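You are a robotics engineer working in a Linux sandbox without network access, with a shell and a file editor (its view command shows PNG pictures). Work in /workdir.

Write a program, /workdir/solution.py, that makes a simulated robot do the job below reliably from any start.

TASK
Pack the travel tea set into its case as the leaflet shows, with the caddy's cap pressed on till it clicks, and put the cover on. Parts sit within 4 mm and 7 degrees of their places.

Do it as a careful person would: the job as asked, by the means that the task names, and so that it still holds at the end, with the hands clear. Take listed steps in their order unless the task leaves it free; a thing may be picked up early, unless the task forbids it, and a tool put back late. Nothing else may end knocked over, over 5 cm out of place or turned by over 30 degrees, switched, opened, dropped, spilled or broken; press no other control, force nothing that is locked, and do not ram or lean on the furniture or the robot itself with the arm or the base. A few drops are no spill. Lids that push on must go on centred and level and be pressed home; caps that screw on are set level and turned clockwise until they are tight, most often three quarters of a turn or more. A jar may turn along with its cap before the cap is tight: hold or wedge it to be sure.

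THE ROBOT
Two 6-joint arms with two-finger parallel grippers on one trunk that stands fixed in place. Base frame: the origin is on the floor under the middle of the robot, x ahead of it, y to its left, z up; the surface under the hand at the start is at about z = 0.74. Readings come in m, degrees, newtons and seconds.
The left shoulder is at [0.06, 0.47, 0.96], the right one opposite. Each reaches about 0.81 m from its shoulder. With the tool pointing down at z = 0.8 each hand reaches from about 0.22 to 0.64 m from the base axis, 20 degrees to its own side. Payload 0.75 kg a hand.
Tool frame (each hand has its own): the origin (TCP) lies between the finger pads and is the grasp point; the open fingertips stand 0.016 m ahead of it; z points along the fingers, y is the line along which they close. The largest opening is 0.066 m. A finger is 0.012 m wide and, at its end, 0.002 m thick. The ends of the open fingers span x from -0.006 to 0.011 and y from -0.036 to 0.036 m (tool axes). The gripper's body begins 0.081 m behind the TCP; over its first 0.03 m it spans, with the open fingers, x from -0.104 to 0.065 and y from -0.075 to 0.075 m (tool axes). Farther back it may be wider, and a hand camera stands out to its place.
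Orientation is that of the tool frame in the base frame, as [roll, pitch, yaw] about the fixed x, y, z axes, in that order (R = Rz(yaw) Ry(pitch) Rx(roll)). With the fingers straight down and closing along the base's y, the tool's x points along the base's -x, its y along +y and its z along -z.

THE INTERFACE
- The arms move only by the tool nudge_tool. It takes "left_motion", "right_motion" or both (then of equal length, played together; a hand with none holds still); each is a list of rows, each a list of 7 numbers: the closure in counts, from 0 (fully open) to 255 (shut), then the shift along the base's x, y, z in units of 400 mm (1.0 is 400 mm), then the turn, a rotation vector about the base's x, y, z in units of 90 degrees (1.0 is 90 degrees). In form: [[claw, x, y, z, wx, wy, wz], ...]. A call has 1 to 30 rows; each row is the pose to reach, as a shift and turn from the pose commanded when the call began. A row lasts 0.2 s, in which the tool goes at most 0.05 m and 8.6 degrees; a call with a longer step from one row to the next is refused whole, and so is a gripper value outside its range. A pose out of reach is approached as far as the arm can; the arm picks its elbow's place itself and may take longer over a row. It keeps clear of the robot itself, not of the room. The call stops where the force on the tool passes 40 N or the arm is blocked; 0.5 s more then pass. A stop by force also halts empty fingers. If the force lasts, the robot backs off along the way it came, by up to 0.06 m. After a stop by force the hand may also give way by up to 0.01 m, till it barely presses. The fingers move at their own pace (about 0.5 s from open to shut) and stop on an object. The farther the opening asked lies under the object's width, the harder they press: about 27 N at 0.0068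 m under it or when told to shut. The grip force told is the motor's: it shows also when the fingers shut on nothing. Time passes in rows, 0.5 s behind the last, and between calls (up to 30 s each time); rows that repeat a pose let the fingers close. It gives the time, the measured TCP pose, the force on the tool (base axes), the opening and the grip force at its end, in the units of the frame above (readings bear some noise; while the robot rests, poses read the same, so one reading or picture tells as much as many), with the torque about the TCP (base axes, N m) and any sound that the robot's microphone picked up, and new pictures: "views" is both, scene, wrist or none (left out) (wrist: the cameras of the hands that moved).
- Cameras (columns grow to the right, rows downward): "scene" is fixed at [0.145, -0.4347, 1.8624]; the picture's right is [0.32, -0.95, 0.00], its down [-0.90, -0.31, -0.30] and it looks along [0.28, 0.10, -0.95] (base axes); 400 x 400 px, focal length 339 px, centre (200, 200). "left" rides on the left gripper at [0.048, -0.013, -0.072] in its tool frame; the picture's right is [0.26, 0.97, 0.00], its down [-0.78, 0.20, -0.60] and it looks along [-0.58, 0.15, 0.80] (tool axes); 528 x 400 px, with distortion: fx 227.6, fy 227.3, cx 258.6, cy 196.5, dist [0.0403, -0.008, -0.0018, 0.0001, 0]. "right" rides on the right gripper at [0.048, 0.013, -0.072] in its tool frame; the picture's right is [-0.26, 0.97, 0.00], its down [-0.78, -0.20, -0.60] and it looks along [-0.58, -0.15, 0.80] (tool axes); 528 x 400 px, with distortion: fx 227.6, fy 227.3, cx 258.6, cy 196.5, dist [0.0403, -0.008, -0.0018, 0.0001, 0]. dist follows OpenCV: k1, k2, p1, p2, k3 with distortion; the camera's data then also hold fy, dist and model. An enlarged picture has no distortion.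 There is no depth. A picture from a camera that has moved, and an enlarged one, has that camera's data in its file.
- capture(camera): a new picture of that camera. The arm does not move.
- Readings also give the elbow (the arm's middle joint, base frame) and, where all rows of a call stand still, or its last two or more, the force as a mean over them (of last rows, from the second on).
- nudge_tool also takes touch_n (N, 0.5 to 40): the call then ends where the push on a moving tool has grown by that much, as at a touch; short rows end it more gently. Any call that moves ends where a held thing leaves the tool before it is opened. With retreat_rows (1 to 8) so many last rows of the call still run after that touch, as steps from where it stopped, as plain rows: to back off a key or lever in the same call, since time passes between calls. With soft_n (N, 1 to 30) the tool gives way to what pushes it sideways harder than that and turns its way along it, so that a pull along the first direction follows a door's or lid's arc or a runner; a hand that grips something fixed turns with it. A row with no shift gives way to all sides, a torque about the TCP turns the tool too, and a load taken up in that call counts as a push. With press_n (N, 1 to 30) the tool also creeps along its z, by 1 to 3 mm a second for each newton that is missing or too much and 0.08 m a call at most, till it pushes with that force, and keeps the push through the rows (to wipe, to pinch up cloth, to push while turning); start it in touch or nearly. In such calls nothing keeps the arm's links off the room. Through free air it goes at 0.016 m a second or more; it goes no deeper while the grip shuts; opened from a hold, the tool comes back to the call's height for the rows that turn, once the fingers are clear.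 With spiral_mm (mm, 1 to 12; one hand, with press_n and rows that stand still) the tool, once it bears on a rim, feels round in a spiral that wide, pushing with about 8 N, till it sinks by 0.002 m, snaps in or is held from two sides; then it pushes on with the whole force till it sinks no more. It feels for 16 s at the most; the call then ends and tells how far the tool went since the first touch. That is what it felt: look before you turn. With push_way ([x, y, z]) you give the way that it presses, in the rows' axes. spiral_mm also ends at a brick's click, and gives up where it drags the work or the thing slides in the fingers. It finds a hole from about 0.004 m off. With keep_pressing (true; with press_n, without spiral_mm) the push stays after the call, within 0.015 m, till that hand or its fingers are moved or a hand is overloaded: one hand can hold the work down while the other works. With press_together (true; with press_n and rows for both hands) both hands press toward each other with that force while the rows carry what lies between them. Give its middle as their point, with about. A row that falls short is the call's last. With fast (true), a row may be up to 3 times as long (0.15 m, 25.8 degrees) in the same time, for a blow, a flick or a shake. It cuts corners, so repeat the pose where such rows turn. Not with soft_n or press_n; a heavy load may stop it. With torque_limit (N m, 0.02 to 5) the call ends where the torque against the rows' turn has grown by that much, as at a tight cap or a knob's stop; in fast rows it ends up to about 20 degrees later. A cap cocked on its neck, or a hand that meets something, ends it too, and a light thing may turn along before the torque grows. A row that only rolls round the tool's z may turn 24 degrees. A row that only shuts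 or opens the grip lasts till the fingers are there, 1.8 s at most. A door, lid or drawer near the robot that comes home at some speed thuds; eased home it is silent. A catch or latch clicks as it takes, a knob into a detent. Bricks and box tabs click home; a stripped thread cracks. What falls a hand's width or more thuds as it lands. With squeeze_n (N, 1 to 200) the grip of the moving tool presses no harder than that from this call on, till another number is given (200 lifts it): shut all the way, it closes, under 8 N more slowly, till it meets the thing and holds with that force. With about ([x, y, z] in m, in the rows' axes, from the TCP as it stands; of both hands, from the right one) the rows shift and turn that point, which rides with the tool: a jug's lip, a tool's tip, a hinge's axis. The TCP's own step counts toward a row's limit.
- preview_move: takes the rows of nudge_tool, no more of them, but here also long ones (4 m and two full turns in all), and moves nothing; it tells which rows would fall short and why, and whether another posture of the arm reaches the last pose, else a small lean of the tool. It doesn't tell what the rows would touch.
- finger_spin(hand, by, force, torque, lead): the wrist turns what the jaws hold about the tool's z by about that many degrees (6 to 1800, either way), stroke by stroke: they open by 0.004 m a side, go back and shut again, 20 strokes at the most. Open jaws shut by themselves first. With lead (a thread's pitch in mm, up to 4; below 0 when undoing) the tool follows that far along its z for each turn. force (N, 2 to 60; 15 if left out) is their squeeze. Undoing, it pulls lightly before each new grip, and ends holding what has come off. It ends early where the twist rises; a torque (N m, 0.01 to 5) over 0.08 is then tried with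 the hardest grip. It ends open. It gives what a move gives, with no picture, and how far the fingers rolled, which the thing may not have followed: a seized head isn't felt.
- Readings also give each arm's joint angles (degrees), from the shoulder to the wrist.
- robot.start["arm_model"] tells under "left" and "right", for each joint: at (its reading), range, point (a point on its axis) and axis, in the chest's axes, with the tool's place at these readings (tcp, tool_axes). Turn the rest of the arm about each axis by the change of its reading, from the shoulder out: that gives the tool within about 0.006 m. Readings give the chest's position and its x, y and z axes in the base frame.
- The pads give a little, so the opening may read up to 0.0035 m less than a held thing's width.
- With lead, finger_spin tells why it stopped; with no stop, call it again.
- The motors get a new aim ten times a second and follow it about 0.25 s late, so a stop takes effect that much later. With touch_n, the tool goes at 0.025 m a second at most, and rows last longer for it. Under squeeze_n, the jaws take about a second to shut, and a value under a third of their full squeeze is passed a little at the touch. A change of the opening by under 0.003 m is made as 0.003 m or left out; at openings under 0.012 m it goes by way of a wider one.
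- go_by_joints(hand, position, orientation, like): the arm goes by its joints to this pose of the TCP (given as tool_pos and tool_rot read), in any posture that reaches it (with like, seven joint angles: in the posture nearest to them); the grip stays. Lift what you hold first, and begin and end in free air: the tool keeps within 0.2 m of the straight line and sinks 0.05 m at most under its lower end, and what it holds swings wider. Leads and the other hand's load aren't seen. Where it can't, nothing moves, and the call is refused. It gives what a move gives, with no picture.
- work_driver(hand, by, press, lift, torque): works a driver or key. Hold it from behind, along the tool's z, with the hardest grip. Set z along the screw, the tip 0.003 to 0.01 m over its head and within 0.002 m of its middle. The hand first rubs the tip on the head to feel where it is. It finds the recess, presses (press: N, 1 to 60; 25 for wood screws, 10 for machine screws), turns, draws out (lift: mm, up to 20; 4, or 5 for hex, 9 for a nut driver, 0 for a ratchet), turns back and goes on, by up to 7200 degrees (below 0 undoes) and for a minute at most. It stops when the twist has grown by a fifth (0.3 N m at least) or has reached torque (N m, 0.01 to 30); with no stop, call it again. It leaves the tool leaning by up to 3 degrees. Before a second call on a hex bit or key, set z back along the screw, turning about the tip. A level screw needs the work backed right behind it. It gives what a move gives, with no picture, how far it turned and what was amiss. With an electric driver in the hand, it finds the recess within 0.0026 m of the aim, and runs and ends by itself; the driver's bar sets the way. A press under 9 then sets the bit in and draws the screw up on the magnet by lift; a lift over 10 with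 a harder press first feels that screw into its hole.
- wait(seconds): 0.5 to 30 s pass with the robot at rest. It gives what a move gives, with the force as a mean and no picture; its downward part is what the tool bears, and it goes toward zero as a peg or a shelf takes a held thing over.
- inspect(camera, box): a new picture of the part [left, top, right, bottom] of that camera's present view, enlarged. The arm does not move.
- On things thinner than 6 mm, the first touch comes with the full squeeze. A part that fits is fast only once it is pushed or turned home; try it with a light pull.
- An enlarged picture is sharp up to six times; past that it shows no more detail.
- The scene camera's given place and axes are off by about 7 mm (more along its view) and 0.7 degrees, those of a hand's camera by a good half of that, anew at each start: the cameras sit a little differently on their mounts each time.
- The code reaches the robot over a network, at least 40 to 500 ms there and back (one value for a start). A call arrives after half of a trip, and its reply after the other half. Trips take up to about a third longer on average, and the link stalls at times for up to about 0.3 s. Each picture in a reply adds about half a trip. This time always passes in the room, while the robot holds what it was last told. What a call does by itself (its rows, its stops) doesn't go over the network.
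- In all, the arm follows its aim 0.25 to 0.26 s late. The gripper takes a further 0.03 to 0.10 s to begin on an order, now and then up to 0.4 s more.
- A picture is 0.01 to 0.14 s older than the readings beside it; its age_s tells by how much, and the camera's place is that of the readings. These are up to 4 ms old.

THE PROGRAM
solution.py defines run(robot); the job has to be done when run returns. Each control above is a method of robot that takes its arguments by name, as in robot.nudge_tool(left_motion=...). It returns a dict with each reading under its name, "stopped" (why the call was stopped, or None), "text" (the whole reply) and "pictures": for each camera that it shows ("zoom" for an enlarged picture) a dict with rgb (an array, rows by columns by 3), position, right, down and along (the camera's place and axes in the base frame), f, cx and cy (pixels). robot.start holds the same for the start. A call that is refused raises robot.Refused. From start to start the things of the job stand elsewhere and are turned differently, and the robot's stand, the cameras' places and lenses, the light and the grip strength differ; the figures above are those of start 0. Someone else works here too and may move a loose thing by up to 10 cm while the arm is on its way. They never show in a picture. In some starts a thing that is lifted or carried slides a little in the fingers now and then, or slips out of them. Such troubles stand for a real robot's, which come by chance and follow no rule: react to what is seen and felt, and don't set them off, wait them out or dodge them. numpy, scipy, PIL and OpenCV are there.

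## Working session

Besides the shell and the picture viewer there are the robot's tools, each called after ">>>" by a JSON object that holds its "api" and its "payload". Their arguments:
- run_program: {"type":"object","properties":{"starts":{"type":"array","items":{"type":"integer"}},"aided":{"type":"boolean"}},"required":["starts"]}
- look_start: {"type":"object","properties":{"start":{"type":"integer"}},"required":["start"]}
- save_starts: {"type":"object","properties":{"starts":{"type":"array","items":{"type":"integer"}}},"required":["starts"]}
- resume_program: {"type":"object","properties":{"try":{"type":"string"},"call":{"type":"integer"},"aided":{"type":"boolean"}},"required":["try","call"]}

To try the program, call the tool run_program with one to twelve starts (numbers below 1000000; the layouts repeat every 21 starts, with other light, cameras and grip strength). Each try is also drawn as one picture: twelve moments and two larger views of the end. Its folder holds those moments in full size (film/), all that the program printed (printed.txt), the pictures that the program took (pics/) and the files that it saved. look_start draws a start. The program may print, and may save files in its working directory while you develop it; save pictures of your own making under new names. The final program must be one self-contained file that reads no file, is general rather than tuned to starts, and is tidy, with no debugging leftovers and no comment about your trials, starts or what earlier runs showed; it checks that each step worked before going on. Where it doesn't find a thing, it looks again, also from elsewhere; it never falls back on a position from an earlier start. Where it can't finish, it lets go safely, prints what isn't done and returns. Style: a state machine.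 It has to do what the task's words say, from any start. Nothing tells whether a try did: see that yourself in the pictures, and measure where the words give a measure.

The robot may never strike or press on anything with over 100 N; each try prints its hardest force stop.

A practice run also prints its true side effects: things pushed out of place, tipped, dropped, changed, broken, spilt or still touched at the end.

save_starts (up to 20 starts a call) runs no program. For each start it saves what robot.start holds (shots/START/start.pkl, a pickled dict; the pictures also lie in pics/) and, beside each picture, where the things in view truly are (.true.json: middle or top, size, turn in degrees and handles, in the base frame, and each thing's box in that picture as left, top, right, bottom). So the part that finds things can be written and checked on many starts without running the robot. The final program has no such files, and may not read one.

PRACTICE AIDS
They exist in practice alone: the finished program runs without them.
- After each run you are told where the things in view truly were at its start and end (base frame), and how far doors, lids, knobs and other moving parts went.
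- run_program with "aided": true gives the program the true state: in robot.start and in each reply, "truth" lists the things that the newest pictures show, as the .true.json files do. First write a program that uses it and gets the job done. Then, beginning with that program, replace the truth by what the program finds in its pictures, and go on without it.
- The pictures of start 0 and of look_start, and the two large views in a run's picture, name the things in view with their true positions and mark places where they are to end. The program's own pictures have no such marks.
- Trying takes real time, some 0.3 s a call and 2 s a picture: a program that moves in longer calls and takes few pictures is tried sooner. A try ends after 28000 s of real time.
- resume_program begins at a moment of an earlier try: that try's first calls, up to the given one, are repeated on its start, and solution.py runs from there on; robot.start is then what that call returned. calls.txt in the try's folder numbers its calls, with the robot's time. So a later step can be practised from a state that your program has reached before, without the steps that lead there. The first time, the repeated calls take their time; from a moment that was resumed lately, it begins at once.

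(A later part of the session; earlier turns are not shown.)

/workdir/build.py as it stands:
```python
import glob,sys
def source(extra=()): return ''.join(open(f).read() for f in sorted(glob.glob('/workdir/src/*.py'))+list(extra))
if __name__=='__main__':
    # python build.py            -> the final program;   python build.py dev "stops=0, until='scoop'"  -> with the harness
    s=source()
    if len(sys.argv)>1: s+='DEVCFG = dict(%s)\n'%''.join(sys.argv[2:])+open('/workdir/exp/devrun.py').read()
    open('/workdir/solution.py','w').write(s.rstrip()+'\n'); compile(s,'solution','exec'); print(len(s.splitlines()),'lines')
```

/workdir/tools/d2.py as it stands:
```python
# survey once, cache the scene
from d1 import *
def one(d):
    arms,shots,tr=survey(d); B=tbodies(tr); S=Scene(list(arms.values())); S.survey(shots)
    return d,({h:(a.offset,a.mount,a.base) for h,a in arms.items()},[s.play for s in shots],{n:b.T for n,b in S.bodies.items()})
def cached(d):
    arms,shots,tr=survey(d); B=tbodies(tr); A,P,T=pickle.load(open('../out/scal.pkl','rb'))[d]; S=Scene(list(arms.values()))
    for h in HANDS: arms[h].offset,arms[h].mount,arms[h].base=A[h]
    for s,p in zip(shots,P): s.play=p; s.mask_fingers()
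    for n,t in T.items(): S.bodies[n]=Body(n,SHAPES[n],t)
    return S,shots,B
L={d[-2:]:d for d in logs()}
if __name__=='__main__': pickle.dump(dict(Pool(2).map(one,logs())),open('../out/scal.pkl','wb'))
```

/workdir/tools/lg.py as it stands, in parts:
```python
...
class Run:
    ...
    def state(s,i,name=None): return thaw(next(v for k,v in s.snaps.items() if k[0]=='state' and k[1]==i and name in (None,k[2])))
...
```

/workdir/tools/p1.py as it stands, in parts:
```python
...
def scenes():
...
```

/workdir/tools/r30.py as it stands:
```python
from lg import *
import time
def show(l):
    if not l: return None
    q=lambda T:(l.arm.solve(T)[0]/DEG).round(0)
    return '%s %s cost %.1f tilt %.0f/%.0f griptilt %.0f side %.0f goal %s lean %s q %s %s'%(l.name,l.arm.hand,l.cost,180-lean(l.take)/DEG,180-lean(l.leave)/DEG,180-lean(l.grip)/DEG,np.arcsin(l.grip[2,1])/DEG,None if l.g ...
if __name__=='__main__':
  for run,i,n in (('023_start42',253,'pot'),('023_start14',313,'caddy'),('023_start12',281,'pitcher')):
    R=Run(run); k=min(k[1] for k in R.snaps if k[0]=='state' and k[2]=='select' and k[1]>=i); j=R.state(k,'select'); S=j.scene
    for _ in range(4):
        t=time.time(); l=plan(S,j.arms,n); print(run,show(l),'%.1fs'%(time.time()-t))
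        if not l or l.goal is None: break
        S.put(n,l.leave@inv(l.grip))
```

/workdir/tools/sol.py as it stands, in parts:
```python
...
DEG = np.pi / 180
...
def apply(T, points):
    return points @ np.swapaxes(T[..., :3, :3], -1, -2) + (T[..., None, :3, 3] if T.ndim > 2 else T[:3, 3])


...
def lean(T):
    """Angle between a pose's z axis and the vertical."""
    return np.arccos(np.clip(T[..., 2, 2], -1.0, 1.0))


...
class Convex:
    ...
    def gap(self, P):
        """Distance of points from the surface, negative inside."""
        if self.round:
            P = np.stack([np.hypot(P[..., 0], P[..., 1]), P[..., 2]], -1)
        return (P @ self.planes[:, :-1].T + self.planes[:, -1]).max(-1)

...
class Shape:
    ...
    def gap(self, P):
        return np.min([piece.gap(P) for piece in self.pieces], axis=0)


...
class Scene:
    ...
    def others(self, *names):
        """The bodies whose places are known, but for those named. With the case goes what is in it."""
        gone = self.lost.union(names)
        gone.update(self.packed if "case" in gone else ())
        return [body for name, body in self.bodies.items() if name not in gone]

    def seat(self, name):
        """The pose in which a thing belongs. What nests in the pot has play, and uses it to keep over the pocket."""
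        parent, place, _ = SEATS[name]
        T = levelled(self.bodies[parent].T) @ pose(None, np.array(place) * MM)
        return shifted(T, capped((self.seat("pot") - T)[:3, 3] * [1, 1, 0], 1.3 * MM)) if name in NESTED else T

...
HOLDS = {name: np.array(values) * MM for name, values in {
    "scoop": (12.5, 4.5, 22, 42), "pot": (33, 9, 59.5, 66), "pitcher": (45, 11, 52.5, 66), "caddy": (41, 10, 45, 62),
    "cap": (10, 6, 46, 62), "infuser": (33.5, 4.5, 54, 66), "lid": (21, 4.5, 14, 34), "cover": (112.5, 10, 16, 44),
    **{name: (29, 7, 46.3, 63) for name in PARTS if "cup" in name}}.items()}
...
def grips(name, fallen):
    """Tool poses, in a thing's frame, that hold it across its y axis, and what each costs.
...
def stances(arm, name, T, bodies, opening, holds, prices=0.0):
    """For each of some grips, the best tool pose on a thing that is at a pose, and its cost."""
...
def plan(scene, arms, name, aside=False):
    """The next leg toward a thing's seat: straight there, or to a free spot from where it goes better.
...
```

```bash
cd /workdir; cat src/h_job.py
```

```text
# ---------------------------------------------------------------- the job

# Hand poses for a look at the whole worktop: x, y, z, azimuth and tilt of the fingers.
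VIEWPOINTS = {
    "left": [(0.33, 0.25, 1.03, 0, -10), (0.44, 0.26, 1.00, -20, -20), (0.52, 0.30, 0.97, -10, 5),
             (0.44, 0.24, 0.99, 55, -5), (0.40, 0.13, 0.99, -5, -15), (0.32, 0.05, 1.02, -10, -10),
             (0.50, 0.12, 0.96, -38, 12), (0.35, 0.09, 1.00, -52, -10), (0.44, 0.22, 0.98, -115, -5)],
    "right": [(0.46, -0.58, 1.03, -20, -15), (0.34, -0.54, 1.07, 0, -10), (0.43, -0.28, 1.01, -50, -5),
              (0.33, -0.22, 1.03, 0, -10), (0.42, -0.23, 1.00, 30, -20), (0.34, -0.09, 1.00, 52, -10),
              (0.48, -0.12, 0.96, 40, 12), (0.43, -0.25, 0.98, 115, -5)]}
STEPS = [["scoop"], [name for name in PARTS if "cup" in name], ["pot", "pitcher", "caddy"], ["cap"], ["infuser"], ["lid"], ["cover"]]


class Job:
    """The state machine: each state is a method that returns the next state, or None at the end."""

    def __init__(self, robot):
        self.arms, self.refused = [Arm(robot, hand) for hand in HANDS], robot.Refused
        self.scene, self.tries, self.done = Scene(self.arms), collections.Counter(), []
        self.arm, self.name, self.leg = self.arms[0], None, None
        # While a thing is held: the tool's pose in its frame as last seen, and as when it last lay firm.
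        self.grip = self.grasped = None

    def run(self):
        state = self.survey
        while state:
            state = self.step(state)
        left = [name for name in SEATS if name not in self.done]
        print("Not done: " + ", ".join(left) if left else "The set is packed and covered.")

    def step(self, state):
        try:
            return state()
        except (Blocked, self.refused):
            self.tries["blocked"] += 1
            return self.recover if self.tries["blocked"] < 15 else self.finish if self.tries["blocked"] < 18 else None

    # -------- the thing in hand

    @property
    def body(self):
        return self.scene.bodies[self.name]

    @property
    def parent(self):
        """What the thing is about to be set on, unless that is a free spot."""
        return SEATS[self.name][0] if self.leg.goal is None else None

    @property
    def depth(self):
        """How far the thing has to go in."""
        return SEATS[self.name][2] * MM if self.parent else 0.0

    def holding(self):
        return self.arm.width > 6 * MM

    def slid(self):
        """Whether the grip is no longer the one that the leg was planned for."""
        change = log6(inv(self.leg.grip) @ self.grip)
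        return norm(change[:3]) > 7 * MM or norm(change[3:]) > 6 * DEG

    def rest(self):
        """The pose in which the thing is to be left."""
        planned = self.leg.leave @ inv(self.leg.grip)
        if not self.parent:
            return planned
        seat = self.scene.seat(self.name)
        if self.body.shape.round:
            return pose(levelled(planned)[:3, :3], seat[:3, 3])
        return max(equivalents(self.name, seat, self.arm), key=lambda T: T[:3, 0] @ planned[:3, 0])

    def aim(self, height):
        """The tool pose that holds the thing at a height over its place."""
        return shifted(self.rest(), height * UP) @ self.grip

    def gap(self):
        """How far the highest point of the thing's foot is from being down."""
        return foot(self.body.shape, inv(self.rest()) @ self.arm.tool @ inv(self.grip))

    # -------- moving and looking

    def cloud(self):
        """Points on the working hand and on what it holds."""
        cloud = hand_cloud(self.arm.width)
        return cloud if self.grip is None else np.r_[cloud, load_cloud(self.body.shape, self.grip)]

    def lift(self):
        """Take the working hand up till it clears all that stands on the table."""
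        T = raised(self.arm.tool, self.cloud())
        if T[2, 3] > self.arm.tool[2, 3] + 3 * MM:
            self.arm.follow(self.arm.solve(self.arm.drawn_in(between(self.arm.tool, T, 9)))[0])

    def travel(self, T):
        """Take the working hand over everything to a tool pose, or to above it."""
        self.lift()
        cloud, bodies = self.cloud(), self.scene.others(None if self.grip is None else self.name)
        self.arm.follow(route(self.arm, self.arm.drawn_in(raised(T, cloud), 11 * MM), cloud, bodies))

    def park(self, arm):
        self.arm, side = arm, arm.side
        T = pose(pointing(side * 45 * DEG), arm.given_base[:3, 3] + [0.21, side * 0.21, 0.08])
        if norm((arm.tool - T)[:3, 3]) > 0.06:
            self.travel(T)

    def use(self, arm, opening):
        """Get the other arm out of an arm's way, and open this one's fingers."""
        self.park(self.arms[1 - self.arms.index(arm)])
        self.arm = arm
        if abs(arm.width - opening) > 2 * MM:
            self.lift()
            arm.grip(opening)

    def tour(self, count):
        """Take both hands to their viewpoints in turn, a little differently each time."""
        aside = (count + 1) % 3 - 1
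        for arm in self.arms:
            self.use(arm, OPEN)
            for x, y, z, azimuth, tilt in VIEWPOINTS[arm.hand]:
                self.travel(pose(pointing((azimuth + 12 * aside) * DEG, tilt * DEG), (x, y + 0.03 * aside, z)))
                yield arm

    def look(self, focus=None):
        """Update the scene and the grip from a new shot. Returns the shot and the fits made in it."""
        shot, scene = self.arm.look(), self.scene
        shot.mask_fingers()
        if self.grip is None:
            return shot, scene.observe(shot, None, focus)
        fit, slid = in_hand(shot, self.name, self.grasped, scene.others(self.name) if self.name in PARTS else ())
        fits = {self.name: fit} if fit.support > 0.6 else {}
        self.grip = inv(fit.T) @ shot.tool if fits else self.grip
        self.grasped = self.grip if slid else self.grasped
        scene.put(self.name, shot.tool @ inv(self.grip))
        fits.update(scene.observe(shot, self.name, focus))
        shot.mask(self.body.shape, shot.tool @ inv(self.grip))
        return shot, fits

    def confirm(self, name):
        """Look at a thing; if it does not show where it should, look for it round about. Returns
        whether it is still within a few millimetres and degrees of where it was taken to be."""
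        before = self.scene.bodies[name].T
        shot, fits = self.look(name)
        if name not in fits:
            self.scene.find([shot], [name], around(before[:3, 3], 0.13))
        change = self.scene.bodies[name].T - before
        turned = change[:3, 2] if SHAPES[name].round else change[:3, :3] * 0.7
        return name not in self.scene.lost and norm(change[:3, 3]) < 0.012 and norm(turned) < 8 * DEG

    def push(self, T):
        """Press down at a tool pose, harder and harder till the cap snaps home, and ease off."""
        for depth in np.arange(3, 31, 3) * MM:
            if "snap" in self.arm.heard or self.arm.push > 26:
                break
            self.arm.follow(self.arm.solve(shifted(T, -depth * UP)[None])[0], learn=0)
        self.arm.straight(self.arm.tool, learn=0)

    # -------- states

    def survey(self):
        """Find everything from all viewpoints."""
        self.scene = Scene(self.arms)
        self.scene.survey([arm.look() for arm in self.tour(self.tries["survey"])])
        self.tries["survey"] += 1
        return self.select if "case" in self.scene.bodies else self.survey if self.tries["survey"] < 3 else self.finish

    def select(self):
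        """Choose the next thing in the leaflet's order, and how to take it."""
        scene, tries = self.scene, self.tries
        step = next(filter(None, ([name for name in step if name not in self.done] for step in STEPS)), [])
        for name in ("case", *SEATS) if step else ():
            if name in scene.lost and tries["search", name] < (6 if name in ("case", *step) else 2):
                self.name = name
                return self.search
        ready = [name for name in step if name not in scene.lost and tries[name] < 9]
        if not ready or "case" in scene.lost:
            return self.finish
        for name in ready:
            if scene.seated(name, tries[name]):
                self.name = name
                return self.accept
        self.leg = plan(scene, self.arms, self.name) if self.name in ready else None
        self.leg = self.leg or min(filter(None, (plan(scene, self.arms, name) for name in ready)),
                                   key=lambda leg: leg.cost, default=None)
        self.name = self.leg.name if self.leg else ready[0]
        tries[self.name] += 1
        if not self.leg:
            return self.make_room
        bare = norm((self.body.T - scene.seat(self.name))[:2, 3]) > 0.03
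        return self.preview if bare and (self.parent in PARTS or self.name == "cover") else self.approach

    def make_room(self):
        """No grip will do: look at the thing afresh, and the next time move a neighbour away."""
        scene, places = self.scene, np.array([self.body.middle, self.scene.seat(self.name)[:3, 3]])
        self.tries["room"] += 1
        if self.tries["room"] % 2:
            scene.lost.add(self.name)
            return self.select
        apart = {body.name: norm(places - body.middle, axis=1).min()
                 for body in scene.others(self.name, *scene.packed) if body.name in PARTS}
        near = sorted((name for name in apart if apart[name] < 0.15), key=apart.get)
        self.leg = next(filter(None, (plan(scene, self.arms, name, aside=True) for name in near)), None)
        self.name = self.leg.name if self.leg else self.name
        return self.approach if self.leg else self.select

    def search(self):
        """Look for a lost thing round where it was, and every other time from all viewpoints."""
        scene, name, shots = self.scene, self.name, []
        self.tries["search", name] += 1
        if name in scene.bodies and self.tries["search", name] % 2:
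            point = self.body.middle * [1, 1, 0] + (TABLE + 0.02) * UP
            options = {arm: outlooks(arm, point, scene.others()) for arm in self.arms}
            self.use(min(options, key=lambda arm: options[arm][1]), OPEN)
            for T in options[self.arm][0]:
                self.travel(T)
                shots.append(self.look()[0])
            area = around(point, 0.16)
        else:
            shots = [self.look()[0] for _ in self.tour(self.tries["search", name] // 2)]
            area = AREAS.get(name, WORKTOP)
        scene.find(shots, scene.lost.intersection(PARTS) if name in PARTS else [name], area)
        if name not in scene.lost:
            self.tries["search", name] += self.tries["search", name] % 2
        return self.select

    def preview(self):
        """Look at a seat that the thing will hide, from where the hand will be."""
        self.use(self.leg.arm, OPEN)
        self.travel(shifted(self.leg.leave, (self.depth + 0.02) * UP))
        if not self.confirm("case"):
            return self.select
        if self.parent != "case":
            self.look(self.parent)
        return self.approach

    def approach(self):
        """Bring the open fingers round the thing, looking at it on the way."""
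        leg, arm, (_, depth, _, opening) = self.leg, self.leg.arm, HOLDS[self.name]
        hold = inv(leg.origin) @ leg.take

        def take():
            if not self.body.shape.round:
                return self.body.T @ hold
            swing = Rotation.from_rotvec(np.cross(leg.origin[:3, 2], self.body.T[:3, 2])).as_matrix()
            return pose(swing @ leg.origin[:3, :3], self.body.T[:3, 3]) @ hold

        self.use(arm, opening)
        self.travel(backed(take(), BACK_OFF))
        for by in (BACK_OFF, 0.03):
            arm.straight(arm.drawn_in(backed(take(), by)))
            if not self.confirm(self.name):
                return self.select
        leg.take, leg.origin = take(), self.body.T
        arm.settle(backed(leg.take, depth + 0.01), 1.2 * MM)
        return self.grasp if arm.settle(leg.take, 1.8 * MM, learn=4.5 * MM) < 4.5 * MM else self.withdraw

    def grasp(self):
        grip = pinched(self.name, self.leg.grip @ inv(self.leg.take) @ self.arm.tool)
        self.arm.grip(0.0)
        if not self.holding() or not -12 * MM < self.arm.width - HOLDS[self.name][2] < 3.5 * MM:
            self.arm.grip(HOLDS[self.name][3])
            return self.withdraw
        self.grip = self.grasped = grip
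        return self.carry

    def withdraw(self):
        """Back off from a grasp that did not come about."""
        self.arm.shunned.append(self.leg.take)
        self.arm.straight(self.arm.drawn_in(backed(self.arm.tool, BACK_OFF)), learn=0)
        self.confirm(self.name)
        return self.select

    def carry(self):
        """Lift the thing, see how it lies in the fingers, and take it over its place."""
        self.lift()
        self.look()
        if self.slid():
            self.leg = diverted(self.scene, self.leg, self.grip, aside=False)
        self.travel(self.aim(0.0))
        return self.line_up if self.holding() else self.recover

    def line_up(self):
        """Bring the thing down to just over its place by eye."""
        arm, scene, before = self.arm, self.scene, self.scene.bodies["case"].T
        for height in (22 * MM, 7 * MM, None) if self.parent else (12 * MM, None):
            shot, fits = self.look("case" if self.parent else None)
            if self.parent and "case" in scene.strays:
                scene.find([shot], ["case"], around(before[:3, 3], 0.13))
            if self.parent and ("case" in scene.lost or self.name not in fits):
                return self.retry
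            if self.slid() or norm((scene.bodies["case"].T - before)[:3, 3]) > 0.012:
                self.leg = diverted(scene, self.leg, self.grip, aside=False)
                return self.carry
            if height:
                arm.straight(arm.drawn_in(self.aim(self.depth + height)))
        return self.insert if self.parent else self.set_down

    def set_down(self):
        """Lower the thing onto a free spot till it stands."""
        for height in (6 * MM, -1.5 * MM):
            self.arm.straight(self.aim(height), 0.004, learn=0)
            if self.arm.tool[2, 3] > self.aim(height)[2, 3] + 4 * MM:
                break
        return self.release

    def insert(self):
        """Lower the thing into its seat. Where it meets a rim, circle on that to find the way in."""
        arm, depth = self.arm, self.depth
        arm.heard = ""
        arm.settle(self.aim(depth + 3.5 * MM), 0.9 * MM)
        for radius in (0.0, 1.7, 3.2):
            entry = self.aim(max(depth - 7 * MM, -2 * MM))
            if radius:
                arm.follow(arm.solve(pose(None, circle(radius, 0, 14)[:, :3]) @ entry)[0], learn=0)
            arm.straight(entry, 0.004, learn=0)
            if self.gap() < depth - 3 * MM:
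                arm.straight(self.aim(-2 * MM), 0.004, learn=0)
                self.look()
                if self.gap() < max(2.8 * MM, 0.35 * depth):
                    if self.name == "cap":
                        self.push(self.aim(0.0))
                    elif self.name in NESTED and norm((arm.tool - self.aim(0.0))[:2, 3]) > 1.1 * MM:
                        arm.settle(self.aim(0.8 * MM), 0.9 * MM, learn=2.5 * MM)
                    return self.release
        return self.release if "snap" in arm.heard else self.retry

    def retry(self):
        """The thing has not gone in: try again, and every third time set it aside for a new grip."""
        self.tries["retry", self.name] += 1
        if self.tries["retry", self.name] % 3 == 0 or "case" in self.scene.lost:
            self.leg = diverted(self.scene, self.leg, self.grip, aside=True)
        return self.carry

    def release(self):
        arm = self.arm
        self.scene.put(self.name, arm.tool @ inv(self.grip))
        if not self.parent:
            self.scene.enter(self.name, self.scene.flat(self.name, self.body.T) if self.name == "scoop" else self.body.T)
        self.scene.lost.add(self.name)
        arm.straight(arm.tool, learn=0)
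        self.grip = None
        arm.grip(min(HOLDS[self.name][2] + LET_GO, OPEN))
        arm.straight(arm.drawn_in(backed(arm.tool, 0.05)), 0.008, learn=0)
        return self.check

    def check(self):
        """See where the thing has come to rest."""
        self.scene.lost.discard(self.name)
        self.confirm(self.name)
        if self.name == "cap" and "snap" in self.arm.heard:
            self.scene.put(self.name, self.scene.seat(self.name))
        return self.select

    def accept(self):
        """A thing sits where it belongs. The cap also has to have snapped home."""
        if self.name == "cap" and not any("snap" in arm.heard for arm in self.arms) and self.tries["press"] < 2:
            return self.press
        self.scene.pack(self.name)
        self.done.append(self.name)
        return self.select

    def press(self):
        """Push the cap home with the shut fingertips."""
        arm, R = self.leg.arm, self.leg.leave[:3, :3]
        corner = np.array([PAD_X - 5.1 * np.clip(R[2, 0] / 0.1, -1, 1), 0.0, TIP]) * MM
        touch = pose(R, apply(self.body.T, self.body.shape.height * UP) - R @ corner)
        self.tries["press"] += 1
        self.use(arm, 0.0)
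        self.travel(shifted(touch, 0.02 * UP))
        arm.settle(shifted(touch, 5 * MM * UP), 1.2 * MM)
        self.push(touch)
        arm.straight(arm.drawn_in(shifted(touch, 0.04 * UP)), learn=0)
        arm.grip(OPEN)
        return self.check

    def recover(self):
        """After a stop: rise, and go on with what is in the hand, or look for what has left it."""
        if self.leg:
            self.leg.arm.shunned.append(self.leg.take if self.grip is None else self.leg.leave)
        if self.grip is not None:
            self.arm.grip(0.0)
            if not self.holding():
                self.scene.put(self.name, self.arm.tool @ inv(self.grip))
                self.scene.lost.add(self.name)
                self.grip = None
        self.lift()
        if self.grip is not None:
            return self.retry
        return self.select if "case" in self.scene.bodies else self.survey

    def finish(self):
        """Put back whatever is still held, and take both hands clear."""
        if self.grip is not None:
            self.travel(self.leg.take)
            self.arm.straight(self.leg.take, 0.006, learn=0)
            self.grip = None
            self.arm.grip(OPEN)
        for arm in sorted(self.arms, key=lambda arm: arm is not self.arm):
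            self.park(arm)


def run(robot):
    Job(robot).run()
```

```bash
cd /workdir; cat src/f_find.py
```

```text
# ---------------------------------------------------------------- finding and tracking things

TABLE = 0.74
WORKTOP = ((0.24, 0.76), (-0.45, 0.46))
AREAS = {"case": ((0.3, 0.7), (-0.5, 0.2)), "board": ((0.35, 0.65), (-0.15, 0.42)), "cover": ((0.3, 0.7), (-0.85, -0.25)),
         "basket": ((0.46, 0.66), (0.15, 0.75)), "leaflet": ((0.68, 0.9), (-0.5, 0.1))}
SHAPES = {"case": CASE, "board": BOARD, "cover": COVER, "basket": BASKET, "leaflet": LEAFLET, **PARTS}
ROLLS = (0, -20, 20, -42, 42)
STANDING, ASKEW = spread(15, 0.15, 15, rise=0.3), spread(15, 15)


def yaws(step, span=(0, 360)):
    return turn(2, np.arange(*span, step) * DEG)


def lattice(area, step, z, rotations=np.eye(3)[None]):
    """Poses on a grid over ranges of x and y, with each of some rotations."""
    places = np.stack(np.meshgrid(*(np.arange(*span, step) for span in area), [z]), -1).reshape(-1, 1, 3)
    return pose(rotations, places).reshape(-1, 4, 4)


def around(point, reach):
    return [(point[k] - reach, point[k] + reach) for k in (0, 1)]


def peaks(shots, patches, poses, count, apart, others=()):
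    """The poses that agree best with the shots' colours and lie well apart, each nudged to its best."""
    score, result = likeness(shots, patches, poses), []
    step = spread(0.12 * apart / MM, 0.0, 4.0, 0.0)
    while len(result) < count and score.max(initial=0) > 0.1:
        T = poses[score.argmax()]
        score[norm(poses[:, :2, 3] - T[:2, 3], axis=1) < apart] = 0
        trials = pose(None, T[:3, 3]) @ exp6(Fit.DRAWS[::8] * step) @ pose(T[:3, :3])
        fine = likeness(shots, patches, trials, others)
        result.append((fine.max(), trials[fine.argmax()]))
    return sorted(result, key=lambda entry: -entry[0])


def viewers(shots, shape, T, count):
    """Up to so many of the shots that show a shape best."""
    points = apply(T, shape.points[::max(1, len(shape.points) // 40)])
    merit = [shot.shows(points).mean() / norm(shot.camera[:3, 3] - points.mean(0)) for shot in shots]
    return [shots[i] for i in np.argsort(merit)[::-1][:count] if merit[i] > 0.3]


def toppled(shape, R):
    """How a part rests when tipped over by a rotation: its pose over the origin, and its patches."""
    rest = pose(R, np.r_[-(R @ shape.middle)[:2], -(shape.points @ R[2]).min()])
    ring = circle(1.0, 0.0, 20)[:, :3] / MM
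    reach = (apply(rest, shape.points) @ ring.T).max(0)[:, None] + 8 * MM
    patches = [(points, normals, (paints[0] + " lit",)) for points, normals, paints in shape.patches[-2::-1]]
    if not shape.round:
        patches = [(points, normals @ R, paints) for points, normals, paints in shape.patches[:-1]]
    return rest, patches + [(apply(inv(rest), reach * ring), unit(ring + 0.3 * UP) @ R, GROUND)]


def foot(shape, T):
    """The height of the highest point of a shape's foot."""
    return T[2, 3] + norm(T[2, :2] * shape.corners[-1, :2])


def pinched(name, grip):
    """A grip (the tool's pose in a thing's frame) once the fingers have centred and squared the thing."""
    T = inv(grip)
    if not SHAPES[name].round:
        T = pose(turn(2, np.arctan(T[0, 1] / T[1, 1]))) @ T
    return inv(shifted(T, [0.0, -apply(T, apply(grip, TIP * MM * UP) * [1, 0, 1])[1], 0.0]))


def in_hand(shot, name, grip, others):
    """A fit of a held thing, and whether it has slid from a grip: it can only do so between the pads."""
    shape, start = SHAPES[name], shot.tool @ inv(grip)
    pads = shot.tool @ pose(None, (PAD_X * MM, 0.0, 0.012))
    firm = Fit([shot], shape, start, np.r_[1.2 * MM, 0.4 * MM, 1.2 * MM, 1.2 * DEG, 1.5 * DEG, 0.5 * DEG], others, pads)
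    best, loose = firm, np.r_[3 * MM, 0.5 * MM, 3 * MM, 3 * DEG, 5 * DEG, 0.5 * DEG]
    for angle, slide in itertools.product((0, -10, 10, -22, 22), (0, 6, 12, 19, 26)):
        if best.support < 0.85 or not (slide or angle):
            slid = pads @ pose(turn(1, angle * DEG), -slide * MM * pads[2, :3] * [1, 0, 1]) @ inv(pads) @ start
            best = max(best, Fit([shot], shape, slid, loose, others, pads), key=lambda fit: fit.support)
    return (best, True) if best.support > max(firm.support + 0.07, 0.7) else (firm, False)


class Scene:
    """The bodies in the room, kept up to date from every picture."""

    def __init__(self, arms):
        self.map, self.shapes, self.bodies, self.packed = Map(arms), dict(SHAPES), {}, {}
        self.lost, self.strays = set(), set()

    def others(self, *names):
        """The bodies whose places are known, but for those named. With the case goes what is in it."""
        gone = self.lost.union(names)
        gone.update(self.packed if "case" in gone else ())
        return [body for name, body in self.bodies.items() if name not in gone]

    def seat(self, name):
        """The pose in which a thing belongs. What nests in the pot has play, and uses it to keep over the pocket."""
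        parent, place, _ = SEATS[name]
        T = levelled(self.bodies[parent].T) @ pose(None, np.array(place) * MM)
        return shifted(T, capped((self.seat("pot") - T)[:3, 3] * [1, 1, 0], 1.3 * MM)) if name in NESTED else T

    def awaited(self, name):
        """Whether a thing has a seat that is ready for it."""
        return name in SEATS and SEATS[name][0] in ("case", *self.packed) and "case" in self.bodies

    def seated(self, name, tries):
        """Whether a thing is down in its seat. It cannot sit too deep, however it may look.
        What has play has to sit near the middle, above all in the first tries; the cover centres itself."""
        body, off = self.bodies[name], inv(self.seat(name)) @ self.bodies[name].T
        miss = body.middle - self.seat("pot" if name in NESTED else name)[:3, 3]
        limit = min(2.4 + 0.2 * tries, 3.8) if name in NESTED else 3.8 if name in PARTS else 9
        return norm(miss[:2]) < limit * MM and foot(body.shape, off) < 3.8 * MM and lean(off) < 6 * DEG

    def pack(self, name):
        """From now on a thing rides with the case, upright and within the play of its seat."""
        body, seat = self.bodies[name], self.seat(name)
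        miss = (apply(body.T, body.shape.height * UP) - seat[:3, 3]) * [1, 1, 0]
        T = pose(levelled(body.T)[:3, :3], seat[:3, 3] + capped(miss, (2.4 if name in NESTED else 1.4) * MM))
        self.packed[name] = inv(levelled(self.bodies["case"].T)) @ T
        self.shapes["case"] = self.bodies["case"].shape = filled(self.packed)
        self.carry_along()

    def level(self, points):
        """The height of the table, the board or the case at some places."""
        level = np.full(points.shape[:-1], TABLE)
        for body in self.others(*PARTS, "cover", "basket", "leaflet"):
            level[body.gap(points * [1, 1, 0] + (TABLE + 4 * MM) * UP) < 0] = TABLE + body.shape.height
        return level

    def flat(self, name, T):
        """The pose in which a thing would stand upright at a pose's place."""
        place = apply(T, SHAPES[name].middle)
        place[2] = self.level(place) if name in PARTS else TABLE
        if self.awaited(name) and norm(place[:2] - self.seat(name)[:2, 3]) < 5 * MM:
            place[2] = self.seat(name)[2, 3]
        return pose(levelled(T)[:3, :3] if SHAPES[name].round else turn(2, heading(T)), place)

    def put(self, name, T, sigma=ASKEW):
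        """Take a body to be at a pose, whatever was known of it."""
        body = self.bodies.setdefault(name, Body(name, self.shapes[name], T))
        body.T = T
        self.map.assume(body, sigma)
        self.lost.discard(name)

    def enter(self, name, T):
        """Put a body flat on the ground if it nearly is so, and else as it is."""
        flat = self.flat(name, T)
        if lean(T) < 6 * DEG and abs(flat[2, 3] - T[2, 3]) < 3.5 * MM:
            self.put(name, flat, STANDING)
        else:
            self.put(name, T)
        self.carry_along()

    def carry_along(self):
        for name, place in self.packed.items():
            self.put(name, self.bodies["case"].T @ place, spread(1.0, 0.3, 5, rise=0.5))

    def sightings(self, shots, sigma, names):
        """Fit the named bodies in each shot, near where they are taken to be."""
        result = []
        for name in names:
            body = self.bodies[name]
            for shot in viewers(shots, body.shape, body.T, 6 if name in PARTS else len(shots)):
                fit = Fit([shot], body.shape, body.T, sigma, self.others(name))
                if fit.support > 0.55 and fit.count > 30:
                    result.append(sighting(shot, body, fit))
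        return result

    def find_cameras(self, shots):
        """Find how each camera sits on its hand, from the fingers' edges."""
        found = []
        for shot in shots:
            fit = max((Fit([shot], shot.fingers, shot.camera @ inv(mount), spread(6, 0.45))
                       for mount in (shot.arm.mount, shot.arm.given_mount)), key=lambda fit: fit.support)
            if fit.support > 0.75:
                fit.information *= 0.2
                found.append(sighting(shot, None, fit))
                self.map.solve(found)
        self.map.solve(found, keep=True)
        for shot in shots:
            shot.mask_fingers()

    def find_landmark(self, shots, name, twin):
        """Find the case or the board while the arms' readings are still some degrees off.
        Its twin is the turn after which it looks much the same."""
        shape, options = SHAPES[name], []
        for _, found in peaks(shots, shape.patches, lattice(AREAS[name], 0.025, TABLE, yaws(12)), 1, 0.08):
            for T in (found, found @ pose(turn(2, twin))):
                fits = []
                near = lattice(around(T[:3, 3], 0.045), 0.013, TABLE, T[:3, :3] @ yaws(6, (-12, 13)))
                for shot in viewers(shots, shape, T, 8):
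                    for _, start in peaks([shot], shape.patches, near, 1, 0.05):
                        fit = Fit([shot], shape, Fit([shot], shape, start, spread(8, 3.5, rise=15)).T, spread(4, 2, rise=8))
                        if fit.support > 0.6 and fit.count > 60:
                            fits.append((shot, fit))
                options.append((sum(fit.count * (fit.support - 0.5) for _, fit in fits), T, fits))
        _, T, fits = max(options, key=lambda option: option[0], default=(0, None, []))
        if fits:
            self.enter(name, T)
        return [sighting(shot, self.bodies[name], fit) for shot, fit in fits]

    def judge(self, shots, name, T):
        """A thing's pose near a guess, with a score from its edges and colours.
        It is taken to stand flat unless a tilted pose fits clearly better."""
        shape, others = self.shapes[name], self.others(name)
        shots, tipped = viewers(shots, shape, T, 5), shape.round and lean(T) > 35 * DEG
        patches = toppled(shape, T[:3, :3])[1] if tipped else shape.patches

        def rated(start, sigma, trust, patches=patches):
            fit = Fit(shots, shape, start, sigma, others)
            merit = trust * fit.support * (fit.support > 0.5) * likeness(shots, patches, fit.T[None], others)[0]
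            return merit, fit.support, fit.T

        if not shape.outlines and not len(shape.edges):
            return likeness(shots, patches, T[None], others)[0], T
        flat = self.flat(name, T)
        options = [] if tipped else [rated(flat, spread(15 if name == "basket" else 5, 0.3, 6, rise=0.7), 1.0)]
        if name == "scoop" and options[0][1] < 0.85:
            for roll in (*ROLLS, 180):
                rest, rolled = toppled(shape, turn(0, roll * DEG))
                options.append(rated(flat @ rest, spread(3, 3, 5, rise=2), 0.9 - abs(roll) / 1500, rolled))
        elif shape.round and (tipped or options[0][1] < 0.8):
            middle = pose(None, shape.middle)
            for draws in Fit.DRAWS.reshape(-1, 4, 6).swapaxes(0, 1):
                trials = T @ middle @ exp6(draws * spread(4, 12, 4)) @ inv(middle)
                options.append(rated(trials[likeness(shots, patches, trials).argmax()], spread(2.5, 6), 0.87))
            options.append(rated(max(options, key=lambda option: option[0])[2], spread(1.5, 4), 0.87))
        return max(options, key=lambda option: option[0])[::2]

    def candidates(self, shots, name, area, tilt):
        """Likely poses of a thing within an area, standing or tipped over, each with its score."""
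        shape, result = self.shapes[name], []
        rest, patches = toppled(shape, turn(0, tilt)) if tilt else (np.eye(4), shape.patches)
        if name in PARTS:
            rotations = yaws(360) if shape.round and tilt in (0, np.pi) else yaws(20 if shape.round else 12)
            poses, apart = lattice(area, 0.01 if tilt else 0.007, TABLE + 4 * MM, rotations), 0.03
            if name in self.bodies:
                poses[:, 2, 3] = np.maximum(self.level(poses[:, :3, 3]), poses[:, 2, 3])
            for body in self.others(name, "board"):
                poses = poses[body.gap(poses[:, :3, 3] + 10 * MM * UP) > (20 if body.name == "leaflet" else 6) * MM]
        else:
            poses, apart = lattice(area, 0.02, TABLE, yaws(10)), 0.06
        for score, T in peaks(shots, patches, poses @ rest, 8 if tilt else 4, apart, self.others(name)):
            if score > max([0.25] + [entry[0] for entry in result]):
                result.append((*self.judge(shots, name, T), name))
        return result

    def find(self, shots, names, area):
        """Look for things where they were or belong, and then all over an area, standing and lying."""
        names, found = list(names), []
        self.lost.update(names)
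        for name in filter(self.bodies.get, names):
            last = self.bodies[name].T
            guesses = [last] + ([pose(levelled(last)[:3, :3], self.seat(name)[:3, 3])] if self.awaited(name) else [])
            found += [(*self.judge(shots, name, T), name) for T in guesses]
        for tilts, needed in (((), 0.6), ((0,), 0.42), ((55,), 0.42), ((90, 180), 0.3)):
            found += [entry for name in names for tilt in tilts if SHAPES[name].round or not tilt
                      for entry in self.candidates(shots, name, area, tilt * DEG)]
            for score, T, name in sorted(found, key=lambda entry: -entry[0]):
                middle, rivals = apply(T, SHAPES[name].middle), self.others("board", "case", *self.packed)
                if name in names and score > needed and all(body.gap(middle) > 4 * MM for body in rivals):
                    self.enter(name, T)
                    names.remove(name)

    def survey(self, shots):
        """Calibrate the arms on the case and the board, and find everything else."""
        self.find_cameras(shots)
        self.map.solve(self.find_landmark(shots, "case", np.pi) + self.find_landmark(shots, "board", np.pi / 2))
        if "case" not in self.bodies:
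            return
        for sigma in (spread(6, 1.5), spread(3, 1.0)):
            self.map.solve(self.sightings(shots, sigma, list(self.bodies)))
        for name in ("cover", "basket", "leaflet"):
            self.find(shots, [name], AREAS[name])
        self.find(shots, PARTS, WORKTOP)
        for sigma, keep in ((spread(2.5, 1.5), False), (spread(1.5, 1.0), True)):
            self.map.solve(self.sightings(shots, sigma, [body.name for body in self.others("basket", "leaflet")]), keep)

    def track(self, shot, body, loose):
        """A body's fit in a shot. A loose part may have been nudged or tilted, and the scoop may lie rolled."""
        shape, others, flat = body.shape, self.others(body.name), self.flat(body.name, body.T)
        firm, standing = Fit([shot], shape, body.T, spread(2.0, 0.8), others, shot.tool), spread(2.5, 0.5, 2.5, rise=1.2)
        starts = [(body.T, spread(4, 4)), (flat, standing)] if loose else []
        if loose and body.name == "scoop":
            starts += [(flat @ pose(None, (0, aside * MM, 0)), standing) for aside in (-3, 3)]
            starts += [(flat @ toppled(shape, turn(0, roll * DEG))[0], spread(4, 4)) for roll in ROLLS[1:]]
        best = max([firm] + [Fit([shot], shape, T, sigma, others) for T, sigma in starts],
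                   key=lambda fit: fit.support - 0.025 * (lean(fit.T) > 6.5 * DEG) + 0.02 * (fit is firm))
        if best.support > 0.7 and norm(best.T[:3, 2] - body.T[:3, 2]) > 6.5 * DEG:
            self.enter(body.name, best.T)
        return best

    def observe(self, shot, held, focus):
        """Bring the map and the arm's calibration up to date with a shot, and return the fits made.
        The body in focus may have been nudged; any other that plainly is not where it should be is lost."""
        seen, fits, self.strays = [], {}, set()
        for body in self.others("basket", "leaflet", held, *(set(self.packed) - {focus})):
            if norm(body.middle - shot.camera[:3, 3]) < 0.3 + body.shape.size:
                fit = self.track(shot, body, body.name == focus and focus in PARTS and focus not in self.packed)
                if fit.count > 30 and fit.support > 0.58 + 3 / fit.count:
                    seen.append(sighting(shot, body, fit))
                    fits[body.name] = fit
                elif fit.count > 30 and fit.support < 0.48 and body.name not in ("board", *self.packed):
                    self.strays.add(body.name)
        for _, body, there, information in seen:
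            error = log6(inv(shot.camera @ there) @ body.T)
            if error @ inv(inv(information) + np.diag(spread(1.5, 2.0) ** 2)) @ error > 9:
                self.map.loosen(body, spread(5, 0.0, 3, rise=0.0))
            elif body.name == focus:
                self.map.loosen(body, spread(1.0, 0.0, 0.4, rise=0.0))
        self.map.solve(seen, keep=True)
        shot.arm.play = shot.play
        if focus in self.packed and focus in fits:
            self.pack(focus)
        self.carry_along()
        for name in self.strays - {"case"}:
            if likeness([shot], self.shapes[name].patches[:-1], self.bodies[name].T[None], self.others(name))[0] < 0.2:
                self.lost.add(name)
        return fits
```

```bash
cd /workdir/tools; cat lg.py; cat > r31.py <<'E'
from r30 import *
R=Run('020_start58')
ks=sorted(k[1] for k in R.snaps if k[0]=='state' and k[2]=='select')
print(ks[:8])
for k in ks[:3]:
    j=R.state(k,'select'); S=j.scene
    for a in j.arms:
        if not hasattr(a,'shunned'): a.shunned=[]
    b=S.bodies['scoop']; print(k,b.T[:3,3].round(4),lean(b.T)/DEG, np.arcsin(b.T[2,1])/DEG)
    l=plan(S,j.arms,'scoop'); print(show(l))
E
python r31.py; python p1.py 16 0
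```

```text
import sys,pickle,glob,io,json,os; from dev import *
def rundir(run): return sorted(glob.glob(f'/workdir/runs/{run}*'))[0]
def load(run): return pickle.load(open(rundir(run)+'/log.pkl','rb'))
def thaw(data):
    class U(pickle.Unpickler):
        def find_class(s,m,n): return Exception if n=='Refused' else super().find_class(m,n)
        def persistent_load(s,k):
            a,b=k.split(':'); return SHAPES.get(b) if a=='shape' else getattr(sol,b) if a=='class' else None
    j=U(io.BytesIO(data)).load(); S=j.scene
    if S.packed: S.shapes=dict(SHAPES); S.shapes['case']=S.bodies['case'].shape=filled(S.packed)
    return j
class Run:
    def __init__(s,run):
        s.dir=rundir(run); s.log,s.snaps=load(run)
        fs=sorted(glob.glob(s.dir+'/pics/*.png'),key=lambda f:int(os.path.basename(f).split('_')[0]))
        fs=[f for f in fs if not os.path.basename(f).startswith('000')]
        s.files=dict(zip([i for i,e in enumerate(s.log) if e['name']=='capture'],fs))
    def picture(s,i):
        p=dict(list(s.log[i]['out']['pictures'].values())[0]); p['rgb']=cv2.imread(s.files[i])[...,::-1].copy(); return p
    def look(s,i):
        "job before look i, its focus, and the (masked) shot"
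        focus,data=s.snaps['look',i]; job=thaw(data); p=s.picture(i); shot=Shot(job.arm,p); shot.rgb=p['rgb']; shot.play=job.arm.play.copy(); shot.mask_fingers()
        return job,focus,shot
    def state(s,i,name=None): return thaw(next(v for k,v in s.snaps.items() if k[0]=='state' and k[1]==i and name in (None,k[2])))
    def truth(s,i): return s.log[i]['out'].get('truth')
def crop(shot,bodies,box=None,S=2.0,others=()):
    im=cv2.resize(shot.rgb,None,fx=S,fy=S,interpolation=cv2.INTER_CUBIC); im=np.uint8(255*(im/255.)**.8)
    for k,b in enumerate(bodies):
        for u in shot.edges(b.shape,b.T,others)[0]: cv2.circle(im,tuple(int(x) for x in np.round((u+.5)*S-.5)),1,[(255,0,255),(0,255,255),(0,255,0)][k%3],-1)
    return im if box is None else im[int(box[1]*S):int(box[3]*S),int(box[0]*S):int(box[2]*S)]
if __name__=='__main__':
    log,snaps=load(sys.argv[1]); a,b=int(sys.argv[2]),int(sys.argv[3])
    for i in range(a,min(b+1,len(log))):
        e=log[i]; o=e['out']
        if e['name']!='nudge_tool': print(i,e['name'],e['tag']); continue
        h='left' if 'left_motion' in e['args'] else 'right'; r=np.array(e['args'][h+'_motion'])
        print(i,e['tag'][:8],h[0],len(r),'d',(r[-1,1:4]*400).round(0),(r[-1,4:]*90).round(0),'p',(np.array(o[h+'_tool_pos'])*1e3).round(1),'q',np.array(o[h+'_joint angles'])[[0,1,3,4,5,6]].round(0),'f',np.array(o[h+'_contact_force']).round(0),'w%.1f'%(o[h+'_grip_width']*1e3),'STOP' if o['stopped'] else '',o.get('heard',''))
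[38, 63, 73, 103, 114, 142, 168, 196]
38 [0.29 0.07 0.74] 31.110211602965887 31.076149151120635
scoop left cost 8.0 tilt 7/7 griptilt 24 side -24 goal [0.39 0.02 0.75] lean 31 q [-63.  35. 101.   8.  40.  27.] [-57.  60.  47.   4.  79. -58.]
63 [0.39 0.02 0.75] 0.013245514736260669 0.012052635942111032
scoop right cost 0.3 tilt 0/0 griptilt 0 side 0 goal None lean None q [57. 61. 44. -0. 75. 57.] [ 28.  27. 108.  -0.  45. -52.]
73 [0.39 0.02 0.75] 0.021663050901025792 0.020400483307277333
scoop right cost 0.3 tilt 0/0 griptilt 0 side 0 goal None lean None q [57. 61. 44. -0. 75. 57.] [ 28.  27. 108.  -0.  45. -52.]
 0  sco:R0/0 gre:R0/0 blu:R18/18 whi:R0/0 bla:R0/0 pot:NONE pit:L18/18R0/0 cad:R18/18 cap:R18/18 inf:R0/0 lid:R33/33 cov:R0/0 7s
16  sco:NONE gre:R0/0 blu:L0/0R0/0 whi:R0/0 bla:R18/18 pot:L40/40[10]R0/0 pit:L18/18R0/0 cad:R33/33 cap:L9/9R0/0 inf:R18/18 lid:L0/0R0/0 cov:R0/0 13s
```

```bash
cd /workdir/tools; cat > r32.py <<'E'
from p1 import *
from r30 import show
A=scenes()
S,arms=A[16]
b=S.bodies['scoop']; print(b.T.round(3),lean(b.T)/DEG)
for o in S.others('scoop'):
    g=o.gap(apply(b.T,b.shape.points)).min()
    if g<0.05: print(o.name,round(g*1e3,1),o.T[:3,3].round(3))
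for a in arms:
    c,t=stances(a,'scoop',b.T,S.others('scoop'),HOLDS['scoop'][3],*grips('scoop',False)); print(a.hand,np.sort(c)[:5])
S,arms=A[0]
b=S.bodies['pot']; print(b.T.round(3),lean(b.T)/DEG)
for o in S.others('pot'):
    g=o.gap(apply(b.T,b.shape.points)).min()
    if g<0.08: print(o.name,round(g*1e3,1),o.T[:3,3].round(3))
for n in ('scoop','green cup','blue cup','white cup','black cup','pitcher','caddy'):
    S.bodies[n].T=S.seat(n)
print(show(plan(S,arms,'pot')))
E
python r32.py
```

```text
[[-0.01  0.96  0.28  0.29]
 [ 1.    0.02 -0.03  0.07]
 [-0.03  0.28 -0.96  0.75]
 [ 0.    0.    0.    1.  ]] 163.50451779443222
board 0.9 [0.46 0.07 0.74]
left [inf inf inf inf inf]
right [inf inf inf inf inf]
[[ 1.   -0.07 -0.    0.68]
 [ 0.07  1.   -0.    0.06]
 [ 0.    0.    1.    0.74]
 [ 0.    0.    0.    1.  ]] 0.14740615116256167
board 28.2 [ 0.46 -0.03  0.74]
basket 31.6 [0.51 0.29 0.74]
pitcher 45.9 [0.59 0.1  0.75]
pot left cost 26.1 tilt 56/55 griptilt 55 side 8 goal [0.4  0.   0.75] lean 0 q [-37.  70.  40.  40.  19. -37.] [ -71.   66.   48.   56.   80. -102.]
```

```bash
cd /workdir; python build.py dev "stops=3, blocked=8, calls=1100, wall=2700"; tail -5 solution.py
```

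```text
1956 lines
    except Exception:
        print(traceback.format_exc()[-900:])
    Job.look, Arm.straight, Blocked.__init__ = look0, straight0, init0
    pickle.dump((robot.log, snaps), open("log.pkl", "wb"))
    print("END calls=%d t=%.0f cpu=%.0f wall=%.0f" % (len(robot.log), max(a.reply["clock"] for a in job.arms), time.process_time() - robot.c0, time.time() - robot.t0), "left:", [n for n in SEATS if n not in job.done], {k: v for k, v in job.tries.items() if k not in SEATS and k != "survey" and v or v > 2})
```

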